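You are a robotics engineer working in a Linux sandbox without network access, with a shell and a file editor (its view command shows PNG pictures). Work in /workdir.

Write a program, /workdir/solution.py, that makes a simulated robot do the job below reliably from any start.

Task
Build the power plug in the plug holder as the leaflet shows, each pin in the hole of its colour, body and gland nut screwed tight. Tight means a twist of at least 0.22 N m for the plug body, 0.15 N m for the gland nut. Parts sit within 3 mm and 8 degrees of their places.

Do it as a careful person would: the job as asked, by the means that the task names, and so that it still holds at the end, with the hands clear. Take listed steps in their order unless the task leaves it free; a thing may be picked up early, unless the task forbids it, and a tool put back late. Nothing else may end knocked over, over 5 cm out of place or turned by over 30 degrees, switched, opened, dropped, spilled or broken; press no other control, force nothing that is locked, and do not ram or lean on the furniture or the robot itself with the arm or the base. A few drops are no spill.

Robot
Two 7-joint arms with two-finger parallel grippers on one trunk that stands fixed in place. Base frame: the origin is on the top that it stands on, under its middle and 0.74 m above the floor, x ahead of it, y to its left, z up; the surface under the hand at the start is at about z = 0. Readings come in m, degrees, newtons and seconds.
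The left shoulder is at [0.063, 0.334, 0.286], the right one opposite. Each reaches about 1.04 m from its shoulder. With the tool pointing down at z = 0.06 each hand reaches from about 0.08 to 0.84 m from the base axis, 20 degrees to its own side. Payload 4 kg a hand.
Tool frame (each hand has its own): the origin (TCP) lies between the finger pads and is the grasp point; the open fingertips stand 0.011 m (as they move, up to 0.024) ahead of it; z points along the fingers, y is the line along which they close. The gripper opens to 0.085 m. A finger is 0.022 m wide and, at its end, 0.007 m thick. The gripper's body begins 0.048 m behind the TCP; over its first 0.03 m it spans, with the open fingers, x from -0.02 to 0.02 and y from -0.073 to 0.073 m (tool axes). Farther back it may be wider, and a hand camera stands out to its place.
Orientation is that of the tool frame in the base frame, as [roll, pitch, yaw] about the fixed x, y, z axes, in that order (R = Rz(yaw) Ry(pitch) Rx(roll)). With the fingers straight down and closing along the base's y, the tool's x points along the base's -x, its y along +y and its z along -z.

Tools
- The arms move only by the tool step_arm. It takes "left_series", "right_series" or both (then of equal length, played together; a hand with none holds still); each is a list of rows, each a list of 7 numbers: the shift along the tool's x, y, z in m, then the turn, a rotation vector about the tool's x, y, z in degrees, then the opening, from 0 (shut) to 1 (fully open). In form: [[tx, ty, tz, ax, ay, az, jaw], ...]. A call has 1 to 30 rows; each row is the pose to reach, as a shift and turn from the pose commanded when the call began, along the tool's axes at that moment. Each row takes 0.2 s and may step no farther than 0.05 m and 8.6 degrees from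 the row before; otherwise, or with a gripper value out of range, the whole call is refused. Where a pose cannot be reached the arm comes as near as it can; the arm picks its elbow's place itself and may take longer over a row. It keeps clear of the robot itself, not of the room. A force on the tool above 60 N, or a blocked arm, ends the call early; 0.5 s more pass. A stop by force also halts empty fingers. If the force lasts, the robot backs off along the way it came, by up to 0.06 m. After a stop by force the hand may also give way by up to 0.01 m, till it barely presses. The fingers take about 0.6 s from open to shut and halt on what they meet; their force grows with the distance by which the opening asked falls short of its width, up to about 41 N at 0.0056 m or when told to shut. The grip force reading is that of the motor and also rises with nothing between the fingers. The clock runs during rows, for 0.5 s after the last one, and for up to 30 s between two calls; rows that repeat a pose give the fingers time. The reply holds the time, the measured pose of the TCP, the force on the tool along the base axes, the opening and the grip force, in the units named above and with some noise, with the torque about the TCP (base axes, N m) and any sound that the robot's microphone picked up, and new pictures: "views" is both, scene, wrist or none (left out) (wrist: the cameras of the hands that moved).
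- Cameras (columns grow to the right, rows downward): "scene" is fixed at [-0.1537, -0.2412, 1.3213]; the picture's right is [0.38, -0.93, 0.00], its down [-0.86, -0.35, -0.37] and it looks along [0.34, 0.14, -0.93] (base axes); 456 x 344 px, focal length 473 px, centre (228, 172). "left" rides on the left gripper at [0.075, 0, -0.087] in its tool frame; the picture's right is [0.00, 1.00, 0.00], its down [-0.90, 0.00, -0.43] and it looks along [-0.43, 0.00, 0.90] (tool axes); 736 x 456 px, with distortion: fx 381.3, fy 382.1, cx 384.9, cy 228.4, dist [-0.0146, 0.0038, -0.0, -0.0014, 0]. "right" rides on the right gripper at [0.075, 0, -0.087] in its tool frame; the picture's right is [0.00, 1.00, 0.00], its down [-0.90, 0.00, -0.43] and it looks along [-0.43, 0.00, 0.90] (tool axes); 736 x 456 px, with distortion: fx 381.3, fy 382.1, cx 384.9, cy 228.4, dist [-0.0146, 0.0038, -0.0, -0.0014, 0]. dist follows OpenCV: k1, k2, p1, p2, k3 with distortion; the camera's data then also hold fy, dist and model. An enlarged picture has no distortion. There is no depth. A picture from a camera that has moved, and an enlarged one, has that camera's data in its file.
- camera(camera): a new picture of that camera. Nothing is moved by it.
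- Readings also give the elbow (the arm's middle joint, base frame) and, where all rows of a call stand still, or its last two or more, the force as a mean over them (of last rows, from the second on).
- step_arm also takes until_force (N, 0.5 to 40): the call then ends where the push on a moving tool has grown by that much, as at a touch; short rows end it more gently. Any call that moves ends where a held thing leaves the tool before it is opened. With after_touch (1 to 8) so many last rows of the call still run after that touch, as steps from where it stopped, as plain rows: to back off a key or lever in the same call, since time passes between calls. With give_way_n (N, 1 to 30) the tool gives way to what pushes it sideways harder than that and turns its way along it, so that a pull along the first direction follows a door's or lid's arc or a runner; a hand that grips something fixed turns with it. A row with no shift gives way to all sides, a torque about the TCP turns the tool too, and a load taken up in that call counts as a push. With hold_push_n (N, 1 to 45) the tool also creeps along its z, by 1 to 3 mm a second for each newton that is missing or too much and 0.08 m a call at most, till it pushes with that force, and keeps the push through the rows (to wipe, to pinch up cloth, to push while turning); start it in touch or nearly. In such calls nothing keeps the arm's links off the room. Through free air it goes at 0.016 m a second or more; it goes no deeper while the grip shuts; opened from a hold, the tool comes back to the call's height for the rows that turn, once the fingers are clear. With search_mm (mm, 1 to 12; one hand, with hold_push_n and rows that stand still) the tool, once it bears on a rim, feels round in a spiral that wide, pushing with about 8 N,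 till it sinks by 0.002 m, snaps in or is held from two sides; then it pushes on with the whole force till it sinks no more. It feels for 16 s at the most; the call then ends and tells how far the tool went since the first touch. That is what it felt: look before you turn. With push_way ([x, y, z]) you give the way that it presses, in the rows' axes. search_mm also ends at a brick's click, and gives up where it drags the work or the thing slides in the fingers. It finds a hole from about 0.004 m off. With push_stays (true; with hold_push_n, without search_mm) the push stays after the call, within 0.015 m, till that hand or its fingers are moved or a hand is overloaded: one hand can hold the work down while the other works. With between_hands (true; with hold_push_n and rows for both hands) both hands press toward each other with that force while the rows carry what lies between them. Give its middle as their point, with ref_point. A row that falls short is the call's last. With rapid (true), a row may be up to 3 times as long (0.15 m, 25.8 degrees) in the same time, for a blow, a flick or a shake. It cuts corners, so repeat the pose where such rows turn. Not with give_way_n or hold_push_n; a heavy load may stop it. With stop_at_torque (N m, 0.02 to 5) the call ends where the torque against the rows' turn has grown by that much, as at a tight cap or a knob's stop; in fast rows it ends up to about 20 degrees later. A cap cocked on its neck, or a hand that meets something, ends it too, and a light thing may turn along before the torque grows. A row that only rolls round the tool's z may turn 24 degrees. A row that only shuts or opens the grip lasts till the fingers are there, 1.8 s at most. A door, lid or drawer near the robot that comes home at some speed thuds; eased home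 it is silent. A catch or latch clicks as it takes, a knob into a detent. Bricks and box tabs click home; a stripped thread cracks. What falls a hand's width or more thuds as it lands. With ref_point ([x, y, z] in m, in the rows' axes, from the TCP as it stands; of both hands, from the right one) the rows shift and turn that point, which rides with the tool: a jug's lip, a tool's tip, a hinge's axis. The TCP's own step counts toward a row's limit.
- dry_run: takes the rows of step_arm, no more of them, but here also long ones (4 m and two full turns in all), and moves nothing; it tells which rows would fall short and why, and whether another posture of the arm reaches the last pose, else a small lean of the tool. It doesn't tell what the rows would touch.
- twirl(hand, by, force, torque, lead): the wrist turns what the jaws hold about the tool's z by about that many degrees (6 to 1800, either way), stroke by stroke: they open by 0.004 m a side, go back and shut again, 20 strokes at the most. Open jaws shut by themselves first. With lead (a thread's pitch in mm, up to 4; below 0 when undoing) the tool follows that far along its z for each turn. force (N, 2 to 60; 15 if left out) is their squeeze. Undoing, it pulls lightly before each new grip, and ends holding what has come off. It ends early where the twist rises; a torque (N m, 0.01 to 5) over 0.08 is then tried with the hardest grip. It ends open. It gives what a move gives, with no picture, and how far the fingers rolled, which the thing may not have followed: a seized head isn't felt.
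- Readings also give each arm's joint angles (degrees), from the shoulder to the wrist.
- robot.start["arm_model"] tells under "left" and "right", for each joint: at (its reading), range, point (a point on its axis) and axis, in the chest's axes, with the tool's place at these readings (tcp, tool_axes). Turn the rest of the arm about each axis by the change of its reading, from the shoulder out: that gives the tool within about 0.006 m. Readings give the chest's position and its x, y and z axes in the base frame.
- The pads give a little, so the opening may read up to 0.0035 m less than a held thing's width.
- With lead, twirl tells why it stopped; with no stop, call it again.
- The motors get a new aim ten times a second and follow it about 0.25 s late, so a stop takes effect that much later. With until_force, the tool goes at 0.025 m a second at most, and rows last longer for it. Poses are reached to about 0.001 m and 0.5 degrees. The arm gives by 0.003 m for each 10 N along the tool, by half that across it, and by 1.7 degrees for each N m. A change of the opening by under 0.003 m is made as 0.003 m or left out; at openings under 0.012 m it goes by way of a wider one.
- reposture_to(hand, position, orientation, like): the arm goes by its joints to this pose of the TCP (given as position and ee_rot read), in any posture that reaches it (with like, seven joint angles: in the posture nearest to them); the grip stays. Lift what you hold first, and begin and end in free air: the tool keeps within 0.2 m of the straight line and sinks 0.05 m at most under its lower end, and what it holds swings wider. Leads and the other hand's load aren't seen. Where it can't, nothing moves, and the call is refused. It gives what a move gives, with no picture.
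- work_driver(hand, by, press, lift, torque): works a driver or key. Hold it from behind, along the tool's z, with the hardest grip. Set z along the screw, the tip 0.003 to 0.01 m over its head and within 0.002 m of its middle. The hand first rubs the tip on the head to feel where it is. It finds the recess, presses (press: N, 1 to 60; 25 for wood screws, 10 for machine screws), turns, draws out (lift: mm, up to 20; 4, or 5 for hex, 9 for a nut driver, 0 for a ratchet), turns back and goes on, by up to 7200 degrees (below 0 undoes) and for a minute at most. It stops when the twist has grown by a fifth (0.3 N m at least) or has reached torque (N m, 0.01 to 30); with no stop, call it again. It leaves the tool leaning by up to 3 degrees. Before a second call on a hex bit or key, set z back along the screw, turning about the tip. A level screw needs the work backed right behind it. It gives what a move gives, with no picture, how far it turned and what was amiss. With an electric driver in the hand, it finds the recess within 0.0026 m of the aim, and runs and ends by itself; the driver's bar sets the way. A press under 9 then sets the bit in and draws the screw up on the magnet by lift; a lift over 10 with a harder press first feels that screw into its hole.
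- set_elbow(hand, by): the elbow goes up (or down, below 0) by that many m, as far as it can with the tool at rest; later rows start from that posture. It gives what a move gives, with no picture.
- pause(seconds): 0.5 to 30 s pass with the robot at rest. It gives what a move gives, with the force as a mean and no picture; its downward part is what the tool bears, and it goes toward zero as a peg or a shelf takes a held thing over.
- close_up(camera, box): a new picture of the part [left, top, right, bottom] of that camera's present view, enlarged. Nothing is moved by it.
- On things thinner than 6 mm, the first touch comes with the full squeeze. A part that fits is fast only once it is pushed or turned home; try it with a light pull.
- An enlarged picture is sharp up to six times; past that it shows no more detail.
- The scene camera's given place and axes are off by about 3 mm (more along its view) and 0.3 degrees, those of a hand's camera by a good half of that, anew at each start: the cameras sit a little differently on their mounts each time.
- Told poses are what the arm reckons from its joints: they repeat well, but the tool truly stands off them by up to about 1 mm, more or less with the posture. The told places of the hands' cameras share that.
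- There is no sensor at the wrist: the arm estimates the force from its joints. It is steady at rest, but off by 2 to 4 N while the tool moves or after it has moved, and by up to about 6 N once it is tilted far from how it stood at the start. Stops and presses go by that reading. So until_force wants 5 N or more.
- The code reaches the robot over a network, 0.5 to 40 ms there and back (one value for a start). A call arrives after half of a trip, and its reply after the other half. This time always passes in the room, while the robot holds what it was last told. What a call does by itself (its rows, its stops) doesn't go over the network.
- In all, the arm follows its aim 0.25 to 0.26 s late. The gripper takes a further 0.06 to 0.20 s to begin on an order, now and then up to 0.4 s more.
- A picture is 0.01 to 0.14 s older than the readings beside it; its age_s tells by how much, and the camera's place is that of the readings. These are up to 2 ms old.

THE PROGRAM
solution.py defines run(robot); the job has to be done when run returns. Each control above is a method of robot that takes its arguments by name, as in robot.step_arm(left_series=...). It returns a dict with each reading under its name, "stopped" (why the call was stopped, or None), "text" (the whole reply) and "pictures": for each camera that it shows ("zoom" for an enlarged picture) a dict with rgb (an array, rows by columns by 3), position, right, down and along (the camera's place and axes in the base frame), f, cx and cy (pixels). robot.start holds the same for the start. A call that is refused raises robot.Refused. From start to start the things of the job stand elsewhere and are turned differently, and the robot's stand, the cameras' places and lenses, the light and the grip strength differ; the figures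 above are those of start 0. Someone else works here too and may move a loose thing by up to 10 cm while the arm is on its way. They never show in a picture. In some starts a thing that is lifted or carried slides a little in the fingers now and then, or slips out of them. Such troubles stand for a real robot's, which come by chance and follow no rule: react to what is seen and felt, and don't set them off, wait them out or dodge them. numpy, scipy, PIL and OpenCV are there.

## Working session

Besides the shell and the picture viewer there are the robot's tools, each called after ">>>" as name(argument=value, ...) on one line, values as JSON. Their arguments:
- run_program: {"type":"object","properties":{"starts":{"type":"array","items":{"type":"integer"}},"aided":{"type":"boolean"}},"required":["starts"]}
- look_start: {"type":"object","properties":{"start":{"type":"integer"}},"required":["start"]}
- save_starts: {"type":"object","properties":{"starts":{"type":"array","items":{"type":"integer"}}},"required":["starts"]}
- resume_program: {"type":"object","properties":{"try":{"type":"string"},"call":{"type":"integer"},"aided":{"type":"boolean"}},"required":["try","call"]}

Start 0 reads:
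time: 0.0
left_position: [0.5412, -0.0515, 0.3159]
left_ee_rot: [-179.9, 0.1, 179.9]
left_ft_force: [0.0, 0.0, 0.0]
left_torque: [0.0, 0.0, 0.0]
left_opening: 0.0851
left_finger_force: 0.0
left_joint angles: [39.3, 45.9, 3.7, 35.5, -2.7, 98.5, 142.9]
left_elbow: [0.2969, 0.142, 0.5789]
right_position: [0.4022, -0.3661, 0.2969]
right_ee_rot: [179.9, 0.0, 179.9]
right_ft_force: [0.0, 0.0, 0.0]
right_torque: [0.0, 0.0, 0.0]
right_opening: 0.0851
right_finger_force: 0.1
right_joint angles: [111.6, -40.5, 76.0, 103.4, 39.0, 88.6, 139.0]
right_elbow: [0.1681, -0.5762, 0.6098]
chest position: [0.0001, -0.0, 0.2858]
chest axes: [[1.0, -0.0004, 0.0], [0.0004, 1.0, 0.0], [0.0, 0.0, 1.0]]
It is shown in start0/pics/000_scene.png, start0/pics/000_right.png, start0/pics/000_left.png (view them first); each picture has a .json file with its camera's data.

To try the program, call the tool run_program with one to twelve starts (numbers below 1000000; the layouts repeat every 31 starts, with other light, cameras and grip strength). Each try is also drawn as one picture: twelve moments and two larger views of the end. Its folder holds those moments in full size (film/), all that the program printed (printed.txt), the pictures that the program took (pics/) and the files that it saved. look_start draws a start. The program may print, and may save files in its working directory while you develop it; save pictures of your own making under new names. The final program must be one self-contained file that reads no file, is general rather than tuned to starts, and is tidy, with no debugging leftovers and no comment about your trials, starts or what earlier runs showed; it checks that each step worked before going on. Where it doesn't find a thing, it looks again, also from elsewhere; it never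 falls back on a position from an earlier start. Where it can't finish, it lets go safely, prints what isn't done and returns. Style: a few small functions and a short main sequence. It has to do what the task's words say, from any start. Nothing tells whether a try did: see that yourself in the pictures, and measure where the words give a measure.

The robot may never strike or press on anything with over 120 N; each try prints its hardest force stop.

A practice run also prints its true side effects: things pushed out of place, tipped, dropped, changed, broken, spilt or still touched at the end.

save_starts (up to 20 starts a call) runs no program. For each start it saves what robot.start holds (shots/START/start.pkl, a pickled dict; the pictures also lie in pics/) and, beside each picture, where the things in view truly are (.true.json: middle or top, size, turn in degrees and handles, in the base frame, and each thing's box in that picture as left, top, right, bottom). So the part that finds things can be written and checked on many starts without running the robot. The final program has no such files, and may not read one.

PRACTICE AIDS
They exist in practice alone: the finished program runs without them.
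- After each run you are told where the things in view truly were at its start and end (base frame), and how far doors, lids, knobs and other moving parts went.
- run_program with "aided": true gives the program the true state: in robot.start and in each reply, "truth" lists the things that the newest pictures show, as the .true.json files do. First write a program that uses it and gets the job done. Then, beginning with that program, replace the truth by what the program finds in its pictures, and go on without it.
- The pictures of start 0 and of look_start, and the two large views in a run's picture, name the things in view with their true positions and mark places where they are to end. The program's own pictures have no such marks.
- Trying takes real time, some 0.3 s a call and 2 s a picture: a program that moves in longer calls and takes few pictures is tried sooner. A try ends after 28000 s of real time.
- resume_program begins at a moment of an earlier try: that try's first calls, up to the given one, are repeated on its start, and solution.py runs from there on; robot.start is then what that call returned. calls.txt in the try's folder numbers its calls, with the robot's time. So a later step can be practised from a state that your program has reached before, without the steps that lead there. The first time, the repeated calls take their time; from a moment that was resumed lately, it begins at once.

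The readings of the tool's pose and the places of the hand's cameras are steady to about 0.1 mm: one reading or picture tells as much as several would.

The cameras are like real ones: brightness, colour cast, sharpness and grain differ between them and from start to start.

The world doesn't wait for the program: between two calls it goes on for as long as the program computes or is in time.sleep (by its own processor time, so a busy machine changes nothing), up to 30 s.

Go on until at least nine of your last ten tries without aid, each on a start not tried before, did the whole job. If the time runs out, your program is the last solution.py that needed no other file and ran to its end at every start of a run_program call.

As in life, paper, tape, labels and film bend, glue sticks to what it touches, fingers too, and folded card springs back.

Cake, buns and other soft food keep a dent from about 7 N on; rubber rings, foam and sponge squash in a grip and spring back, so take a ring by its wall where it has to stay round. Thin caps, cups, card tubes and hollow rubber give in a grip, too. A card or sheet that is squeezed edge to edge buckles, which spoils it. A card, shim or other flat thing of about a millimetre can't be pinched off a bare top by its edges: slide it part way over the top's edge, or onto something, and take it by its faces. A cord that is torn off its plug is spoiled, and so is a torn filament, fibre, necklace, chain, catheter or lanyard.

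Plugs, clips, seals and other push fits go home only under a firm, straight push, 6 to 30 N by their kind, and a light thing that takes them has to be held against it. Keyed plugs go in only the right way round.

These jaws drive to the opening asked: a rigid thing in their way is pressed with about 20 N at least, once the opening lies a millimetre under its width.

```bash
cd /workdir; ls -laR . | head -50; for f in start0/pics/*.json; do echo $f; cat $f; echo; done; nproc; free -g; python3 -c "import cv2, scipy, numpy; print(cv2.__version__, scipy.__version__, numpy.__version__)"
```

```text
.:
total 16
drwxr-xr-x  4 agent agent 4096 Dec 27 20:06 .
drwxr-xr-x 22 root  root  4096 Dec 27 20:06 ..
drwxr-xr-x  2 agent agent 4096 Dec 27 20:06 pics
drwxr-xr-x  3 agent agent 4096 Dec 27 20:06 start0

./pics:
total 8
drwxr-xr-x 2 agent agent 4096 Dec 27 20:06 .
drwxr-xr-x 4 agent agent 4096 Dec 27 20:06 ..

./start0:
total 12
drwxr-xr-x 3 agent agent 4096 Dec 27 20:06 .
drwxr-xr-x 4 agent agent 4096 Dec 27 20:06 ..
drwxr-xr-x 2 agent agent 4096 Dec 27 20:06 pics

./start0/pics:
total 1004
drwxr-xr-x 2 agent agent   4096 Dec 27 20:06 .
drwxr-xr-x 3 agent agent   4096 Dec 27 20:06 ..
-rw-r--r-- 1 agent agent    272 Jan  1  1970 000_left.json
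-rw-r--r-- 1 agent agent 411963 Jan  1  1970 000_left.png
-rw-r--r-- 1 agent agent    273 Jan  1  1970 000_right.json
-rw-r--r-- 1 agent agent 345050 Jan  1  1970 000_right.png
-rw-r--r-- 1 agent agent    199 Jan  1  1970 000_scene.json
-rw-r--r-- 1 agent agent 242451 Jan  1  1970 000_scene.png
start0/pics/000_left.json
{"position": [0.4658, -0.0507, 0.4029], "right": [0.001, 1.0, -0.0018], "down": [0.902, -0.0002, 0.4316], "along": [0.4316, -0.0021, -0.902], "f": 381.3, "cx": 384.9, "cy": 228.4, "fy": 382.1, "dist": [-0.0146, 0.0038, -0.0, -0.0014, 0], "model": "radial", "age_s": 0.076}
start0/pics/000_right.json
{"position": [0.3262, -0.3659, 0.3842], "right": [0.0015, 1.0, 0.0009], "down": [0.9031, -0.0018, 0.4295], "along": [0.4295, 0.0001, -0.9031], "f": 381.3, "cx": 384.9, "cy": 228.4, "fy": 382.1, "dist": [-0.0146, 0.0038, -0.0, -0.0014, 0], "model": "radial", "age_s": 0.077}
start0/pics/000_scene.json
{"position": [-0.1537, -0.2412, 1.3213], "right": [0.379, -0.9254, 0.0], "down": [-0.8602, -0.3523, -0.3688], "along": [0.3413, 0.1398, -0.9295], "f": 472.6, "cx": 228.0, "cy": 172.0, "age_s": 0.082}
2
               total        used        free      shared  buff/cache   available
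Mem:               3           0           3           0           0           3
Swap:              0           0           0
4.12.0 1.16.1 2.3.5
```

View /workdir/start0/pics/000_scene.png

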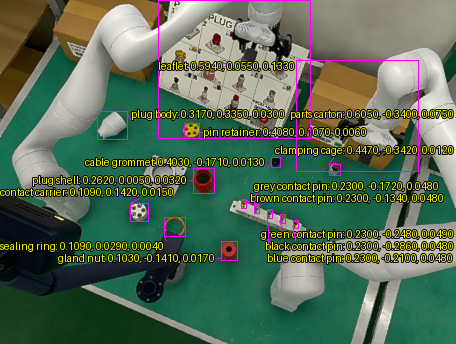

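View /workdir/start0/pics/000_right.png

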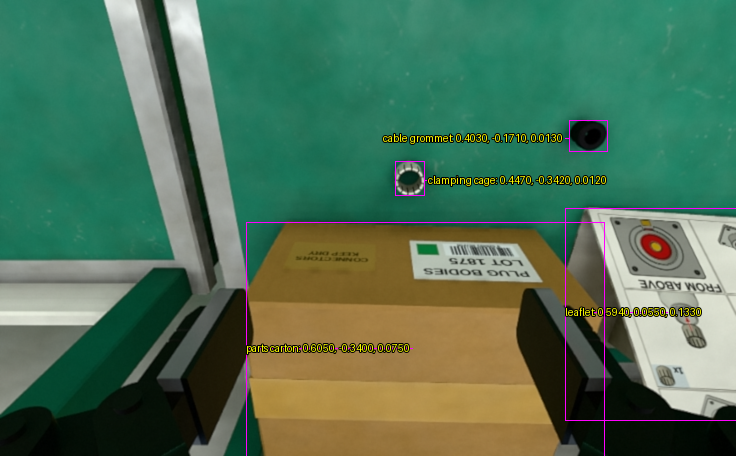

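View /workdir/start0/pics/000_left.png

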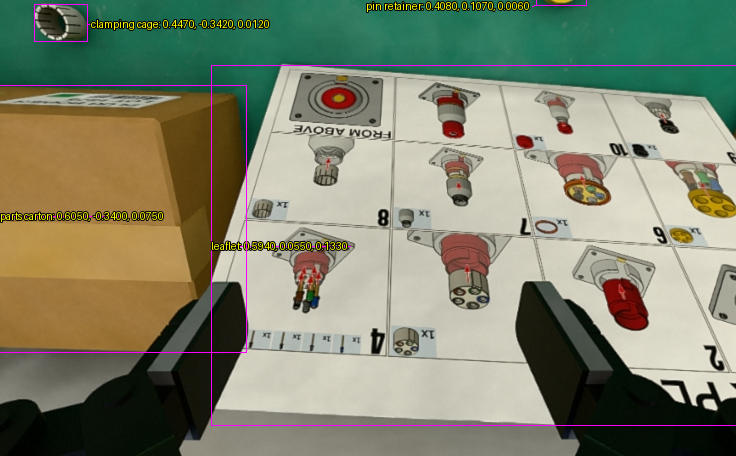

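>>> save_starts(starts=[0,1,2,3,4,5,6,7,8,9,10,11,12,13,14,15,16,17,18,19])

```text
shots/0: start.pkl, pics/000_scene.true.json, pics/000_right.true.json, pics/000_left.true.json
shots/1: start.pkl, pics/000_scene.true.json, pics/000_right.true.json, pics/000_left.true.json
shots/2: start.pkl, pics/000_scene.true.json, pics/000_right.true.json, pics/000_left.true.json
shots/3: start.pkl, pics/000_scene.true.json, pics/000_right.true.json, pics/000_left.true.json
shots/4: start.pkl, pics/000_scene.true.json, pics/000_right.true.json, pics/000_left.true.json
shots/5: start.pkl, pics/000_scene.true.json, pics/000_right.true.json, pics/000_left.true.json
shots/6: start.pkl, pics/000_scene.true.json, pics/000_right.true.json, pics/000_left.true.json
shots/7: start.pkl, pics/000_scene.true.json, pics/000_right.true.json, pics/000_left.true.json
shots/8: start.pkl, pics/000_scene.true.json, pics/000_right.true.json, pics/000_left.true.json
shots/9: start.pkl, pics/000_scene.true.json, pics/000_right.true.json, pics/000_left.true.json
shots/10: start.pkl, pics/000_scene.true.json, pics/000_right.true.json, pics/000_left.true.json
shots/11: start.pkl, pics/000_scene.true.json, pics/000_right.true.json, pics/000_left.true.json
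shots/12: start.pkl, pics/000_scene.true.json, pics/000_right.true.json, pics/000_left.true.json
shots/13: start.pkl, pics/000_scene.true.json, pics/000_right.true.json, pics/000_left.true.json
shots/14: start.pkl, pics/000_scene.true.json, pics/000_right.true.json, pics/000_left.true.json
shots/15: start.pkl, pics/000_scene.true.json, pics/000_right.true.json, pics/000_left.true.json
shots/16: start.pkl, pics/000_scene.true.json, pics/000_right.true.json, pics/000_left.true.json
shots/17: start.pkl, pics/000_scene.true.json, pics/000_right.true.json, pics/000_left.true.json
shots/18: start.pkl, pics/000_scene.true.json, pics/000_right.true.json, pics/000_left.true.json
shots/19: start.pkl, pics/000_scene.true.json, pics/000_right.true.json, pics/000_left.true.json
```

>>> look_start(start=1)

```text
time: 0.0
left_position: [0.4439, 0.1216, 0.2653]
left_ee_rot: [-180.0, 0.0, -180.0]
left_ft_force: [0.0, 0.0, 0.0]
left_torque: [0.0, 0.0, 0.0]
left_opening: 0.0851
left_finger_force: 0.0
left_joint angles: [7.0, 22.6, -30.6, 89.6, 12.0, 71.0, 140.3]
left_elbow: [0.2179, 0.3171, 0.6762]
right_position: [0.4615, -0.2878, 0.3253]
right_ee_rot: [180.0, 0.1, 179.9]
right_ft_force: [0.0, 0.0, 0.0]
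right_torque: [0.0, 0.0, 0.0]
right_opening: 0.0851
right_finger_force: 0.0
right_joint angles: [-42.2, 33.9, -82.4, 86.6, 33.6, 88.6, 140.4]
right_elbow: [0.222, -0.4921, 0.6391]
chest position: [0.0, 0.0001, 0.2857]
chest axes: [[1.0, -0.0004, 0.0], [0.0004, 1.0, 0.0], [0.0, 0.0, 1.0]]
pictures: runs/002_start1/pics/000_scene.png, runs/002_start1/pics/000_right.png, runs/002_start1/pics/000_left.png
```

```bash
cd /workdir; ls -R shots/0 runs; cat shots/0/pics/000_scene.true.json; python3 -c "
import pickle
d=pickle.load(open('shots/0/start.pkl','rb'))
for k,v in d.items():
    if k!='pictures': print(k,v)
for k,v in d['pictures'].items(): print(k,{a:(b if a!='rgb' else b.shape) for a,b in v.items()})
"
```

```text
runs:
002_start1

runs/002_start1:
pics

runs/002_start1/pics:
000_left.json
000_left.png
000_right.json
000_right.png
000_scene.json
000_scene.png

shots/0:
pics
start.pkl

shots/0/pics:
000_left.json
000_left.png
000_left.true.json
000_right.json
000_right.png
000_right.true.json
000_scene.json
000_scene.png
000_scene.true.json
{"time_s": 0.0, "things": [{"name": "plug shell", "centre": [0.262, 0.005, 0.032], "size": [0.059, 0.062, 0.064], "yaw": 169.0, "tilt": 0, "foot_top_z": [0.0, 0.064], "box": [193, 168, 214, 193]}, {"name": "contact carrier", "centre": [0.109, 0.142, 0.015], "size": [0.045, 0.047, 0.03], "yaw": 171.0, "tilt": 0, "foot_top_z": [0.0, 0.03], "box": [130, 203, 148, 221]}, {"name": "green contact pin", "centre": [0.23, -0.248, 0.049], "size": [0.013, 0.013, 0.085], "yaw": -90.0, "tilt": 0, "foot_top_z": [0.006, 0.091], "box": [280, 214, 285, 223]}, {"name": "brown contact pin", "centre": [0.23, -0.134, 0.048], "size": [0.013, 0.013, 0.083], "yaw": -90.0, "tilt": 0, "foot_top_z": [0.006, 0.089], "box": [241, 199, 246, 208]}, {"name": "black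 contact pin", "centre": [0.23, -0.286, 0.048], "size": [0.013, 0.013, 0.083], "yaw": -90.0, "tilt": 0, "foot_top_z": [0.006, 0.089], "box": [293, 220, 298, 228]}, {"name": "grey contact pin", "centre": [0.23, -0.172, 0.048], "size": [0.013, 0.013, 0.083], "yaw": -90.0, "tilt": 0, "foot_top_z": [0.006, 0.089], "box": [254, 204, 259, 213]}, {"name": "blue contact pin", "centre": [0.23, -0.21, 0.048], "size": [0.013, 0.013, 0.083], "yaw": -90.0, "tilt": 0, "foot_top_z": [0.006, 0.089], "box": [267, 209, 272, 218]}, {"name": "pin retainer", "centre": [0.408, 0.107, 0.006], "size": [0.048, 0.048, 0.012], "yaw": -23.0, "tilt": 0, "foot_top_z": [0.0, 0.012], "box": [184, 123, 199, 138]}, {"name": "sealing ring", "centre": [0.109, 0.029, 0.004], "size": [0.059, 0.059, 0.008], "yaw": 86.0, "tilt": 0, "foot_top_z": [0.0, 0.008], "box": [164, 217, 185, 236]}, {"name": "clamping cage", "centre": [0.447, -0.342, 0.012], "size": [0.028, 0.028, 0.024], "yaw": -158.0, "tilt": 0, "foot_top_z": [0.0, 0.024], "box": [329, 164, 340, 175]}, {"name": "cable grommet", "centre": [0.403, -0.171, 0.013], "size": [0.027, 0.027, 0.025], "yaw": -177.0, "tilt": 0, "foot_top_z": [0.0, 0.025], "box": [271, 157, 280, 167]}, {"name": "plug body", "centre": [0.317, 0.335, 0.03], "size": [0.059, 0.059, 0.079], "yaw": 155.0, "tilt": 90, "foot_top_z": [0.0, 0.059], "box": [97, 111, 127, 139]}, {"name": "gland nut", "centre": [0.103, -0.141, 0.017], "size": [0.045, 0.045, 0.033], "yaw": -160.0, "tilt": 0, "foot_top_z": [0.0, 0.033], "box": [221, 241, 237, 260]}, {"name": "leaflet", "centre": [0.594, 0.055, 0.133], "size": [0.42, 0.193, 0.265], "yaw": -94.0, "tilt": 0, "foot_top_z": [0.0, 0.265], "box": [158, 0, 310, 138]}, {"name": "parts carton", "centre": [0.605, -0.34, 0.075], "size": [0.28, 0.2, 0.15], "yaw":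 -92.0, "tilt": 0, "foot_top_z": [0.0, 0.15], "box": [296, 60, 418, 171]}]}stopped None
text time: 0.0
left_position: [0.5412, -0.0515, 0.3159]
left_ee_rot: [-179.9, 0.1, 179.9]
left_ft_force: [0.0, 0.0, 0.0]
left_torque: [0.0, 0.0, 0.0]
left_opening: 0.0851
left_finger_force: 0.0
left_joint angles: [39.3, 45.9, 3.7, 35.5, -2.7, 98.5, 142.9]
left_elbow: [0.2969, 0.142, 0.5789]
right_position: [0.4022, -0.3661, 0.2969]
right_ee_rot: [179.9, 0.0, 179.9]
right_ft_force: [0.0, 0.0, 0.0]
right_torque: [0.0, 0.0, 0.0]
right_opening: 0.0851
right_finger_force: 0.1
right_joint angles: [111.6, -40.5, 76.0, 103.4, 39.0, 88.6, 139.0]
right_elbow: [0.1681, -0.5762, 0.6098]
chest position: [0.0001, -0.0, 0.2858]
chest axes: [[1.0, -0.0004, 0.0], [0.0004, 1.0, 0.0], [0.0, 0.0, 1.0]]
time 0.0
left_position [0.5412, -0.0515, 0.3159]
left_ee_rot [-179.9, 0.1, 179.9]
left_ft_force [0.0, 0.0, 0.0]
left_torque [0.0, 0.0, 0.0]
left_opening 0.0851
left_finger_force 0.0
left_joint angles [39.3, 45.9, 3.7, 35.5, -2.7, 98.5, 142.9]
left_elbow [0.2969, 0.142, 0.5789]
right_position [0.4022, -0.3661, 0.2969]
right_ee_rot [179.9, 0.0, 179.9]
right_ft_force [0.0, 0.0, 0.0]
right_torque [0.0, 0.0, 0.0]
right_opening 0.0851
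right_finger_force 0.1
right_joint angles [111.6, -40.5, 76.0, 103.4, 39.0, 88.6, 139.0]
right_elbow [0.1681, -0.5762, 0.6098]
chest position [0.0001, -0.0, 0.2858]
chest axes [[1.0, -0.0004, 0.0], [0.0004, 1.0, 0.0], [0.0, 0.0, 1.0]]
arm_model {'left': {'at': [39.35, 45.87, 3.68, 35.54, -2.68, 98.49, 142.88], 'range': [[-175.0, 175.0], [-126.0, 126.0], [-175.0, 175.0], [2.0, 145.0], [-175.0, 175.0], [-117.0, 117.0], [-175.0, 175.0]], 'point': [[0.06, 0.33, -0.1283], [0.0634, 0.3342, 0.0], [0.1842, 0.2434, 0.1465], [0.2972, 0.1425, 0.2927], [0.4575, 0.0129, 0.3238], [0.5408, -0.0506, 0.3397], [0.5411, -0.051, 0.1722]], 'axis': [[0.0, 0.0, -1.0], [0.634, 0.7733, 0.0], [0.555, -0.4551, 0.6963], [0.5982, 0.8, 0.046], [0.7876, -0.5976, 0.1503], [0.6045, 0.7966, -0.0001], [0.002, -0.0017, -1.0]], 'slides': [False, False, False, False, False, False, False], 'tcp': [0.5413, -0.0512, 0.0302], 'tool_axes': [[-1.0, 0.0013, -0.002], [0.0013, 1.0, -0.0017], [0.002, -0.0017, -1.0]]}, 'right': {'at': [111.6, -40.46, 76.01, 103.43, 38.99, 88.59, 139.05], 'range': [[-175.0, 175.0], [-126.0, 126.0], [-175.0, 175.0], [2.0, 145.0], [-175.0, 175.0], [-117.0, 117.0], [-175.0, 175.0]], 'point': [[0.06, -0.33, -0.1283], [0.065, -0.328, 0.0], [0.1212, -0.4526, 0.1601], [0.1683, -0.5758, 0.3242], [0.3227, -0.4357, 0.3232], [0.4027, -0.3663, 0.3206], [0.4026, -0.3659, 0.1532]], 'axis': [[0.0, 0.0, 1.0], [-0.9298, -0.3681, 0.0], [-0.2389, 0.6034, -0.7608], [-0.4965, 0.5975, 0.6297], [-0.7562, -0.6539, 0.0241], [-0.654, 0.7565, 0.001], [0.0002, -0.0011, 1.0]], 'slides': [False, False, False, False, False, False, False], 'tcp': [0.4025, -0.3658, 0.0111], 'tool_axes': [[-1.0, 0.0018, 0.0002], [0.0018, 1.0, 0.0011], [-0.0002, 0.0011, -1.0]]}}
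scene {'position': array([-0.1537, -0.2412,  1.3213]), 'right': array([ 0.379 , -0.9254,  0.    ]), 'down': array([-0.8602, -0.3523, -0.3688]), 'along': array([ 0.3413,  0.1398, -0.9295]), 'f': 472.6, 'cx': 228.0, 'cy': 172.0, 'age_s': 0.082, 'rgb': (344, 456, 3)}
right {'position': array([ 0.3262, -0.3659,  0.3842]), 'right': array([1.5e-03, 1.0e+00, 9.0e-04]), 'down': array([ 0.9031, -0.0018,  0.4295]), 'along': array([ 4.295e-01,  1.000e-04, -9.031e-01]), 'f': 381.3, 'cx': 384.9, 'cy': 228.4, 'fy': 382.1, 'dist': array([-0.0146,  0.0038, -0.    , -0.0014,  0.    ]), 'model': 'radial', 'age_s': 0.077, 'rgb': (456, 736, 3)}
left {'position': array([ 0.4658, -0.0507,  0.4029]), 'right': array([ 0.001 ,  1.    , -0.0018]), 'down': array([ 9.020e-01, -2.000e-04,  4.316e-01]), 'along': array([ 0.4316, -0.0021, -0.902 ]), 'f': 381.3, 'cx': 384.9, 'cy': 228.4, 'fy': 382.1, 'dist': array([-0.0146,  0.0038, -0.    , -0.0014,  0.    ]), 'model': 'radial', 'age_s': 0.076, 'rgb': (456, 736, 3)}
```

View /workdir/runs/002_start1/pics/000_scene.png

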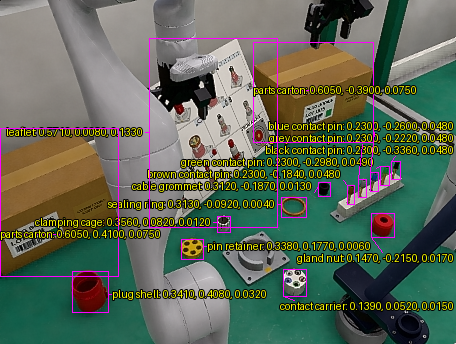

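>>> save_starts(starts=[20,21,22,23,24,25,26,27,28,29,30])

```text
shots/20: start.pkl, pics/000_scene.true.json, pics/000_right.true.json, pics/000_left.true.json
shots/21: start.pkl, pics/000_scene.true.json, pics/000_right.true.json, pics/000_left.true.json
shots/22: start.pkl, pics/000_scene.true.json, pics/000_right.true.json, pics/000_left.true.json
shots/23: start.pkl, pics/000_scene.true.json, pics/000_right.true.json, pics/000_left.true.json
shots/24: start.pkl, pics/000_scene.true.json, pics/000_right.true.json, pics/000_left.true.json
shots/25: start.pkl, pics/000_scene.true.json, pics/000_right.true.json, pics/000_left.true.json
shots/26: start.pkl, pics/000_scene.true.json, pics/000_right.true.json, pics/000_left.true.json
shots/27: start.pkl, pics/000_scene.true.json, pics/000_right.true.json, pics/000_left.true.json
shots/28: start.pkl, pics/000_scene.true.json, pics/000_right.true.json, pics/000_left.true.json
shots/29: start.pkl, pics/000_scene.true.json, pics/000_right.true.json, pics/000_left.true.json
shots/30: start.pkl, pics/000_scene.true.json, pics/000_right.true.json, pics/000_left.true.json
```

```bash
cd /workdir; mkdir -p dev; cat > dev/mont.py <<'E'
import pickle, numpy as np, cv2, sys
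def load(s): return pickle.load(open(f'/workdir/shots/{s}/start.pkl','rb'))
for k,(a,b) in enumerate([(0,12),(12,24),(24,31)]):
    ims=[]
    for s in range(a,b):
        try: d=load(s)
        except: continue
        im=d['pictures']['scene']['rgb'][:,:,::-1].copy()
        im=cv2.resize(im,(456,344)) if im.shape[:2]!=(344,456) else im
        cv2.putText(im,str(s),(5,20),0,0.7,(0,255,255),2)
        ims.append(im)
    if not ims: continue
    while len(ims)%4: ims.append(np.zeros_like(ims[0]))
    cv2.imwrite(f'/workdir/dev/scene_m{k}.png',np.vstack([np.hstack(ims[i:i+4]) for i in range(0,len(ims),4)]))
E
sleep 20; python3 dev/mont.py
```

```text
(no output)
```

View /workdir/dev/scene_m0.png

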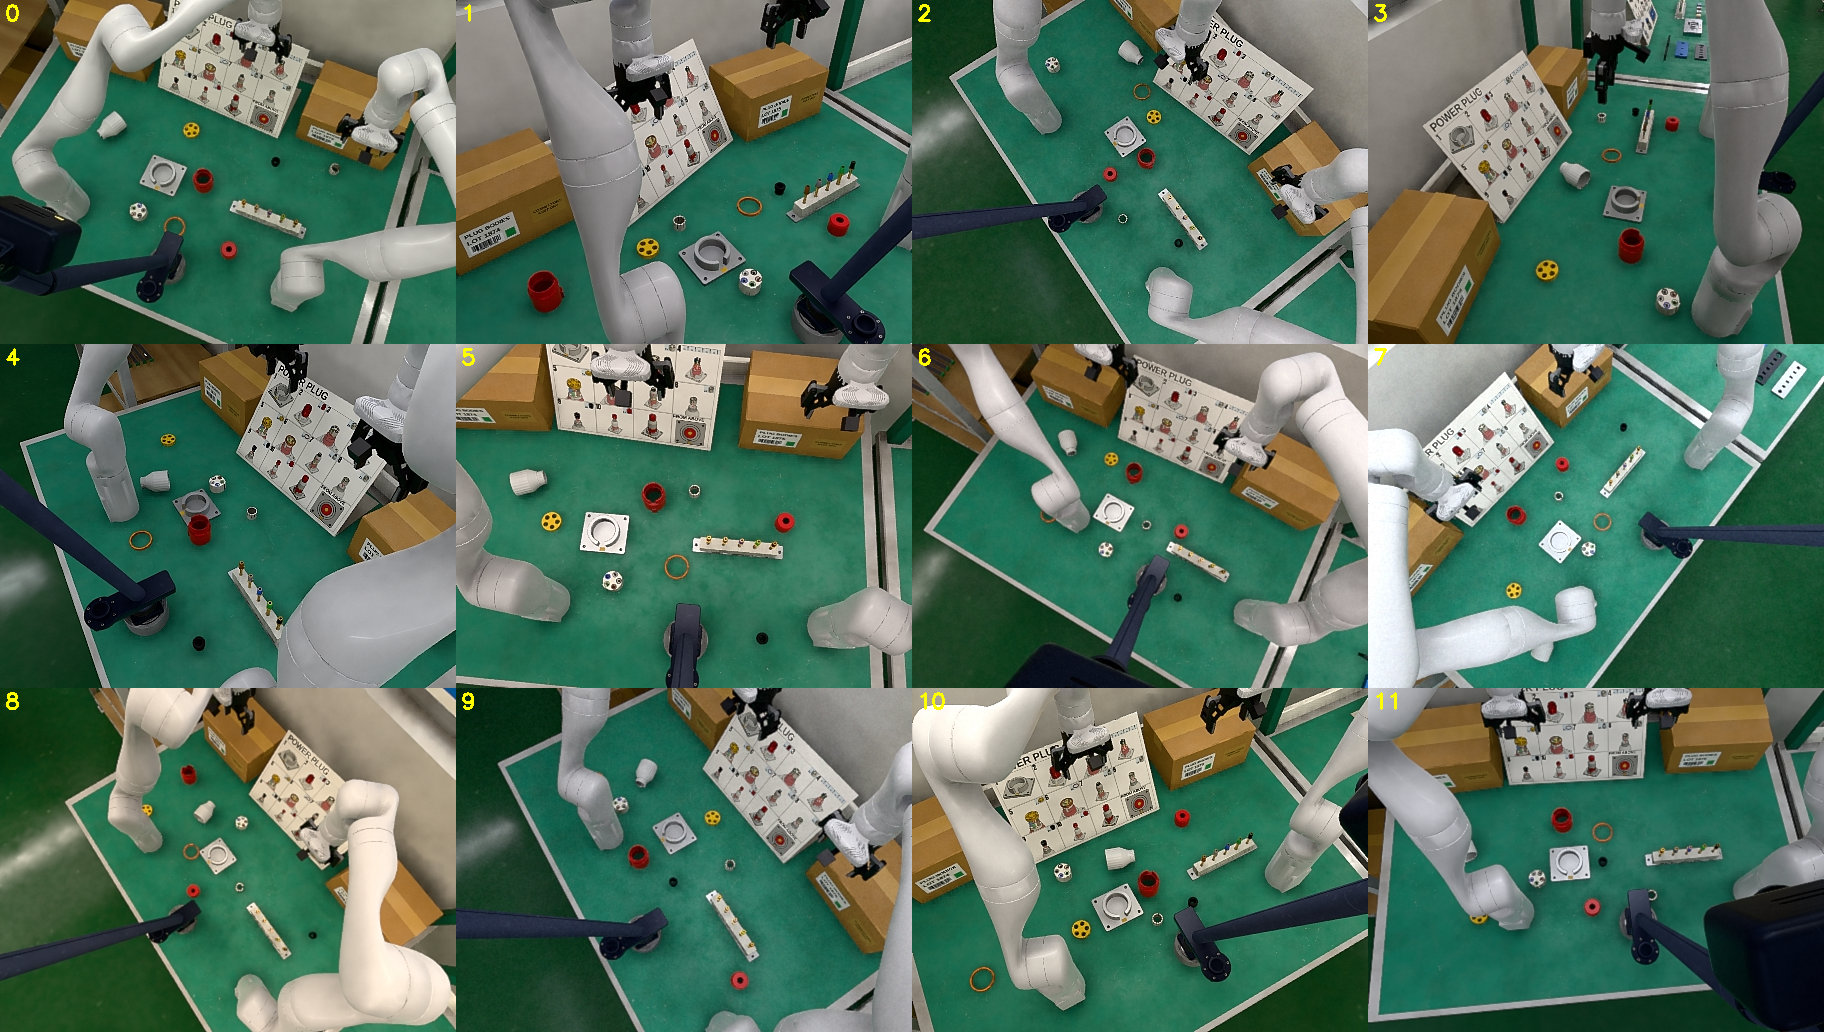

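```bash
cd /workdir; cat > dev/tab.py <<'E'
import json, pickle, numpy as np, collections
T=collections.defaultdict(dict)
for s in range(31):
    for c in ('scene','left','right'):
        for t in json.load(open(f'shots/{s}/pics/000_{c}.true.json'))['things']:
            T[t['name']][s]=t
for n,d in T.items():
    print('##',n,len(d), set(tuple(t['size']) for t in d.values()), set(t['tilt'] for t in d.values()), set(k for t in d.values() for k in t))
    if 'pin' in n and 'retainer' not in n and 'green' not in n: continue
    print('  '+' | '.join(f"{s}:{t['centre'][0]:.2f},{t['centre'][1]:.2f},{t['yaw']:.0f}" for s,t in d.items()))
for s in range(0,31,3):
    d=pickle.load(open(f'shots/{s}/start.pkl','rb'))
    print(s,d['left_position'],d['right_position'],d['left_joint angles'],d['right_joint angles'],d['chest position'],d['pictures']['scene']['position'],d['pictures']['scene']['f'],d['pictures']['left']['f'],d['pictures']['left']['rgb'].shape)
E
python3 dev/tab.py
```

```text
## plug shell 31 {(0.059, 0.062, 0.064)} {0} {'foot_top_z', 'centre', 'tilt', 'name', 'size', 'yaw', 'box'}
  0:0.26,0.01,169 | 1:0.34,0.41,-13 | 2:0.25,0.02,-4 | 3:0.25,0.22,-50 | 4:0.20,0.14,-136 | 5:0.34,0.11,-84 | 6:0.29,0.23,-79 | 7:0.41,0.25,55 | 8:0.34,0.47,172 | 9:0.10,0.21,-98 | 10:0.20,0.02,53 | 11:0.32,0.19,169 | 12:0.19,-0.16,103 | 13:0.10,0.03,-87 | 14:0.41,0.31,48 | 15:0.13,0.12,-93 | 16:0.28,0.23,33 | 17:0.26,0.19,-11 | 18:0.18,0.32,-85 | 19:0.21,0.14,-167 | 20:0.12,0.08,-4 | 21:0.24,0.07,2 | 22:0.37,0.24,114 | 23:0.16,0.04,123 | 24:0.07,0.60,-14 | 25:0.14,0.05,-92 | 26:0.25,0.12,82 | 27:0.06,0.55,140 | 28:0.28,0.13,-82 | 29:0.26,0.10,-71 | 30:0.13,0.22,96
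## contact carrier 29 {(0.045, 0.047, 0.03)} {0} {'foot_top_z', 'centre', 'tilt', 'name', 'size', 'yaw', 'box'}
  0:0.11,0.14,171 | 1:0.14,0.05,-118 | 2:0.18,0.49,-26 | 3:0.16,0.33,-112 | 4:0.33,0.27,47 | 5:0.12,0.19,-142 | 6:0.01,0.18,-38 | 7:0.15,0.18,-16 | 8:0.39,0.18,-88 | 9:0.14,0.40,-127 | 10:0.35,0.21,-56 | 11:0.15,0.27,-93 | 12:0.08,0.10,-140 | 15:0.20,0.65,46 | 16:0.18,0.07,75 | 17:0.39,0.11,-58 | 18:0.26,0.02,-165 | 19:0.34,0.06,130 | 20:0.36,0.13,54 | 21:0.24,0.34,83 | 22:0.18,0.31,173 | 23:0.41,0.21,33 | 24:0.32,0.13,-52 | 25:0.13,0.19,-9 | 26:0.35,0.55,-25 | 27:0.33,0.36,103 | 28:0.05,-0.10,-12 | 29:0.03,0.43,154 | 30:0.31,0.25,149
## green contact pin 17 {(0.013, 0.013, 0.085)} {0} {'foot_top_z', 'centre', 'tilt', 'name', 'size', 'yaw'}
  0:0.23,-0.25,-90 | 1:0.23,-0.30,-90 | 3:0.28,-0.30,-90 | 4:0.23,-0.15,-90 | 5:0.23,-0.15,-90 | 10:0.18,-0.25,-90 | 11:0.18,-0.20,-90 | 12:0.18,-0.40,-90 | 13:0.23,-0.30,-90 | 14:0.28,-0.30,-90 | 15:0.23,-0.15,-90 | 16:0.28,-0.30,-90 | 19:0.23,-0.35,-90 | 20:0.23,-0.25,-90 | 21:0.23,-0.15,-90 | 22:0.23,-0.25,-90 | 29:0.13,-0.15,-90
## brown contact pin 12 {(0.013, 0.013, 0.083)} {0} {'foot_top_z', 'centre', 'tilt', 'name', 'size', 'yaw'}
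## black contact pin 13 {(0.013, 0.013, 0.083)} {0} {'foot_top_z', 'centre', 'tilt', 'name', 'size', 'yaw'}
## grey contact pin 12 {(0.013, 0.013, 0.083)} {0} {'foot_top_z', 'centre', 'tilt', 'name', 'size', 'yaw'}
## blue contact pin 13 {(0.013, 0.013, 0.083)} {0} {'foot_top_z', 'centre', 'tilt', 'name', 'size', 'yaw'}
## pin retainer 30 {(0.048, 0.048, 0.012)} {0} {'foot_top_z', 'centre', 'tilt', 'name', 'size', 'yaw', 'box'}
  0:0.41,0.11,-23 | 1:0.34,0.18,-110 | 2:0.36,0.12,26 | 3:0.43,0.32,-40 | 4:0.29,0.53,-12 | 5:0.26,0.36,71 | 6:0.31,0.34,76 | 7:0.25,0.45,-20 | 8:0.11,0.45,115 | 9:0.37,0.20,71 | 10:0.18,0.24,55 | 11:0.06,0.44,-82 | 12:0.24,0.15,-125 | 13:0.21,0.49,-82 | 14:0.21,-0.03,146 | 15:0.36,0.45,-9 | 16:0.05,0.16,109 | 17:0.20,-0.02,153 | 18:0.38,0.32,62 | 19:0.28,0.25,-165 | 20:0.39,0.36,-56 | 21:0.17,0.47,-115 | 22:0.20,0.43,84 | 23:0.45,0.43,-115 | 24:0.34,0.41,-173 | 25:0.27,0.42,-109 | 26:0.23,0.44,131 | 28:0.29,0.25,93 | 29:0.25,0.21,148 | 30:0.40,0.26,117
## sealing ring 29 {(0.059, 0.059, 0.008)} {0} {'foot_top_z', 'centre', 'tilt', 'name', 'size', 'yaw', 'box'}
  0:0.11,0.03,86 | 1:0.31,-0.09,0 | 2:0.38,0.23,-89 | 3:0.37,-0.11,-168 | 4:0.06,0.20,56 | 5:0.17,0.04,132 | 6:0.03,0.42,175 | 7:0.17,0.08,157 | 8:0.17,0.20,162 | 10:0.18,0.51,-27 | 11:0.28,0.07,-124 | 12:0.39,0.22,-1 | 13:0.27,0.37,-82 | 14:0.44,0.00,1 | 15:0.36,0.15,-170 | 16:0.38,0.12,126 | 17:0.24,0.33,51 | 18:0.29,0.52,-68 | 19:0.13,-0.06,172 | 20:0.34,-0.10,-72 | 21:0.35,0.52,-136 | 22:0.21,-0.02,-76 | 23:0.37,0.10,-133 | 25:0.26,0.33,98 | 26:0.23,0.34,148 | 27:0.17,0.39,-55 | 28:0.32,-0.00,134 | 29:0.19,0.39,159 | 30:0.16,0.10,125
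## clamping cage 29 {(0.028, 0.028, 0.024)} {0} {'foot_top_z', 'centre', 'tilt', 'name', 'size', 'yaw', 'box'}
## cable grommet 31 {(0.027, 0.027, 0.025)} {0} {'foot_top_z', 'centre', 'tilt', 'name', 'size', 'yaw', 'box'}
  0:0.40,-0.17,-177 | 1:0.31,-0.19,127 | 2:0.17,-0.26,-119 | 3:0.33,-0.36,-4 | 4:0.07,-0.12,-74 | 5:0.02,-0.18,2 | 6:-0.01,-0.10,51 | 7:0.34,-0.24,-21 | 8:0.35,-0.32,-68 | 9:0.15,0.09,-63 | 10:0.10,-0.06,-130 | 11:0.18,0.08,34 | 12:0.08,-0.10,-97 | 13:0.39,0.05,-137 | 14:0.38,-0.29,-89 | 15:0.40,0.22,98 | 16:0.35,-0.23,161 | 17:0.41,-0.27,141 | 18:0.47,0.09,100 | 19:0.29,-0.14,-70 | 20:0.14,0.01,106 | 21:0.35,-0.21,-8 | 22:0.19,-0.13,20 | 23:0.41,-0.09,34 | 24:0.24,-0.02,-6 | 25:0.40,0.07,-162 | 26:0.36,-0.14,-81 | 27:0.30,0.15,-77 | 28:0.26,-0.13,104 | 29:0.03,-0.10,-125 | 30:0.50,-0.32,106
## plug body 30 {(0.059, 0.059, 0.079)} {90} {'foot_top_z', 'centre', 'tilt', 'name', 'size', 'yaw', 'box'}
  0:0.32,0.34,155 | 2:0.43,0.35,-79 | 3:0.45,0.02,-27 | 4:0.17,0.36,158 | 5:0.35,0.43,-68 | 6:0.28,0.49,-133 | 7:0.06,0.50,-76 | 8:0.30,0.30,18 | 9:0.26,0.45,-144 | 10:0.31,0.05,-104 | 11:0.27,0.48,24 | 12:0.32,0.05,155 | 13:0.36,0.26,179 | 14:0.11,0.05,-175 | 15:0.34,0.35,121 | 16:0.41,0.23,132 | 17:0.47,-0.03,87 | 18:0.39,0.20,91 | 19:0.09,0.09,179 | 20:0.20,0.28,68 | 21:0.06,0.48,-101 | 22:0.38,0.39,-143 | 23:0.33,0.32,101 | 24:0.34,0.58,-42 | 25:0.44,0.41,87 | 26:0.41,0.29,146 | 27:0.28,0.26,57 | 28:-0.04,0.13,161 | 29:0.24,0.55,169 | 30:0.37,0.10,89
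## gland nut 31 {(0.045, 0.045, 0.033)} {0} {'foot_top_z', 'centre', 'tilt', 'name', 'size', 'yaw', 'box'}
  0:0.10,-0.14,-160 | 1:0.15,-0.21,94 | 2:0.12,0.04,103 | 3:0.20,-0.31,58 | 4:0.35,-0.17,-167 | 5:0.30,-0.22,-136 | 6:0.19,-0.01,-152 | 7:0.41,0.01,118 | 8:0.09,0.06,26 | 9:0.16,-0.25,66 | 10:0.35,-0.17,86 | 11:0.05,0.12,-89 | 12:0.27,-0.17,-10 | 13:0.33,-0.30,-107 | 14:0.34,-0.44,84 | 15:0.26,0.07,86 | 16:0.15,-0.28,64 | 17:0.25,-0.11,99 | 18:0.07,0.08,-108 | 19:0.15,-0.17,-15 | 20:0.28,0.02,-61 | 21:0.26,-0.27,17 | 22:0.36,0.02,73 | 23:0.12,-0.15,-112 | 24:0.02,-0.09,83 | 25:0.41,-0.01,91 | 26:0.30,0.03,21 | 27:0.23,0.15,104 | 28:0.31,-0.38,-100 | 29:0.23,-0.10,-128 | 30:0.15,-0.29,-75
## leaflet 31 {(0.42, 0.193, 0.265)} {0} {'foot_top_z', 'centre', 'tilt', 'name', 'size', 'yaw', 'box'}
  0:0.59,0.06,-94 | 1:0.57,0.01,-73 | 2:0.58,0.05,-76 | 3:0.65,-0.01,-98 | 4:0.58,0.17,-82 | 5:0.60,0.18,-94 | 6:0.51,0.15,-86 | 7:0.60,0.17,-92 | 8:0.61,0.07,-85 | 9:0.56,0.18,-87 | 10:0.51,0.08,-90 | 11:0.56,0.13,-92 | 12:0.54,-0.10,-105 | 13:0.60,0.02,-84 | 14:0.63,-0.00,-103 | 15:0.61,0.16,-90 | 16:0.61,0.02,-95 | 17:0.66,0.01,-89 | 18:0.60,0.06,-88 | 19:0.53,-0.06,-100 | 20:0.54,0.07,-99 | 21:0.51,0.18,-99 | 22:0.56,0.07,-92 | 23:0.61,0.00,-89 | 24:0.52,0.21,-94 | 25:0.57,0.07,-87 | 26:0.59,0.14,-93 | 27:0.52,0.19,-85 | 28:0.51,-0.09,-96 | 29:0.51,0.15,-83 | 30:0.52,-0.01,-90
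## parts carton 31 {(0.28, 0.2, 0.15)} {0} {'foot_top_z', 'centre', 'tilt', 'name', 'size', 'yaw', 'box'}
  0:0.60,-0.34,-92 | 1:0.60,0.41,-87 | 2:0.60,0.46,-87 | 3:0.66,-0.39,-92 | 4:0.60,0.56,-87 | 5:0.60,-0.24,-92 | 6:0.51,0.56,-87 | 7:0.60,0.56,-87 | 8:0.60,-0.34,-92 | 9:0.60,0.56,-87 | 10:0.56,-0.34,-92 | 11:0.56,0.51,-87 | 12:0.56,0.31,-87 | 13:0.60,-0.39,-92 | 14:0.66,-0.39,-92 | 15:0.60,-0.24,-92 | 16:0.66,0.41,-87 | 17:0.66,0.41,-87 | 18:0.60,-0.34,-92 | 19:0.60,-0.44,-92 | 20:0.60,0.46,-87 | 21:0.60,-0.24,-92 | 22:0.60,0.46,-87 | 23:0.66,-0.39,-92 | 24:0.56,-0.19,-92 | 25:0.60,-0.34,-92 | 26:0.60,-0.24,-92 | 27:0.56,-0.19,-92 | 28:0.56,0.31,-87 | 29:0.51,-0.24,-92 | 30:0.66,-0.39,-92
## strip guide 1 {(0.1, 0.01, 0.028)} {0} {'foot_top_z', 'centre', 'tilt', 'name', 'size', 'yaw'}
  30:0.27,-0.89,-90
0 [0.5412, -0.0515, 0.3159] [0.4022, -0.3661, 0.2969] [39.3, 45.9, 3.7, 35.5, -2.7, 98.5, 142.9] [111.6, -40.5, 76.0, 103.4, 39.0, 88.6, 139.0] [0.0001, -0.0, 0.2858] [-0.1537 -0.2412  1.3213] 472.6 381.3 (456, 736, 3)
3 [0.3737, -0.0417, 0.2722] [0.4476, -0.4711, 0.2831] [53.6, 25.7, 6.3, 79.7, -2.8, 74.7, 132.8] [13.6, 18.6, 45.9, 93.8, -13.8, 73.5, -145.3] [-0.0001, -0.0002, 0.2856] [0.2201 0.7089 0.7042] 347.7 381.3 (456, 736, 3)
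6 [0.4128, 0.3541, 0.3247] [0.3737, -0.0423, 0.2948] [119.0, -47.4, 68.4, 97.9, 44.1, 100.1, 130.3] [37.1, 17.3, -7.1, 88.3, 2.1, 74.5, 135.6] [-0.0001, -0.0, 0.2857] [-0.0368  0.017   1.0292] 299.3 381.3 (456, 736, 3)
9 [0.4843, 0.2473, 0.3332] [0.4417, -0.1288, 0.3256] [-30.2, 31.2, -70.0, 80.3, 29.1, 88.2, 142.3] [1.4, 20.9, -38.4, 82.1, 12.9, 81.4, 140.1] [-0.0001, 0.0002, 0.2859] [ 0.0292 -0.1753  1.0232] 349.2 381.3 (456, 736, 3)
12 [0.542, -0.0391, 0.2853] [0.4084, -0.5407, 0.3174] [33.9, 44.5, -9.4, 44.5, 6.6, 91.4, 139.5] [-5.0, 14.9, 34.6, 89.5, -8.6, 78.3, -139.6] [0.0001, 0.0001, 0.2859] [0.0431 0.0745 1.0549] 322.0 381.3 (456, 736, 3)
15 [0.4231, 0.1801, 0.2554] [0.4291, -0.1652, 0.3207] [-5.4, 18.3, -36.4, 98.5, 11.7, 67.0, 145.8] [-8.4, 18.2, -44.1, 87.6, 12.8, 79.4, 143.3] [0.0002, -0.0001, 0.2857] [-0.0802 -0.3026  0.899 ] 404.1 381.3 (456, 736, 3)
18 [0.4681, 0.2758, 0.2905] [0.4431, -0.1235, 0.3368] [-35.8, 28.8, -66.9, 90.1, 26.8, 79.0, 146.2] [6.0, 20.0, -32.3, 79.8, 10.6, 83.0, 141.8] [-0.0, 0.0, 0.2858] [ 0.0494 -0.1473  1.0807] 338.5 381.3 (456, 736, 3)
21 [0.4412, 0.1265, 0.3064] [0.4192, -0.3467, 0.272] [2.1, 21.6, -37.6, 84.6, 13.2, 78.4, 139.6] [-128.4, -44.5, -76.8, 101.5, -43.1, 90.7, -124.2] [-0.0002, 0.0002, 0.2859] [-0.1496  0.5619  1.4358] 472.6 381.3 (456, 736, 3)
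24 [0.4087, 0.4936, 0.3322] [0.3738, 0.0399, 0.3432] [16.0, 13.1, 52.6, 91.5, -10.5, 80.6, -142.6] [52.6, 23.9, 5.2, 69.3, -2.2, 86.8, 132.2] [-0.0, 0.0, 0.2858] [-0.0322  0.0155  1.0757] 344.5 381.3 (456, 736, 3)
27 [0.4355, 0.6141, 0.2528] [0.4511, 0.0878, 0.2488] [-25.5, 24.8, 17.7, 85.8, -7.8, 70.6, -135.7] [46.5, 38.7, -0.6, 61.4, 0.4, 79.9, 133.0] [0.0001, -0.0, 0.2859] [-0.0223  0.068   1.0968] 355.3 381.3 (456, 736, 3)
30 [0.5422, -0.0315, 0.2837] [0.4796, -0.6165, 0.2577] [32.4, 44.0, -11.6, 46.1, 8.0, 90.6, 139.3] [-17.3, 30.6, 28.9, 77.4, -14.7, 75.7, -133.7] [-0.0001, 0.0002, 0.2857] [-0.1157  0.0685  1.0881] 304.0 381.3 (456, 736, 3)
```

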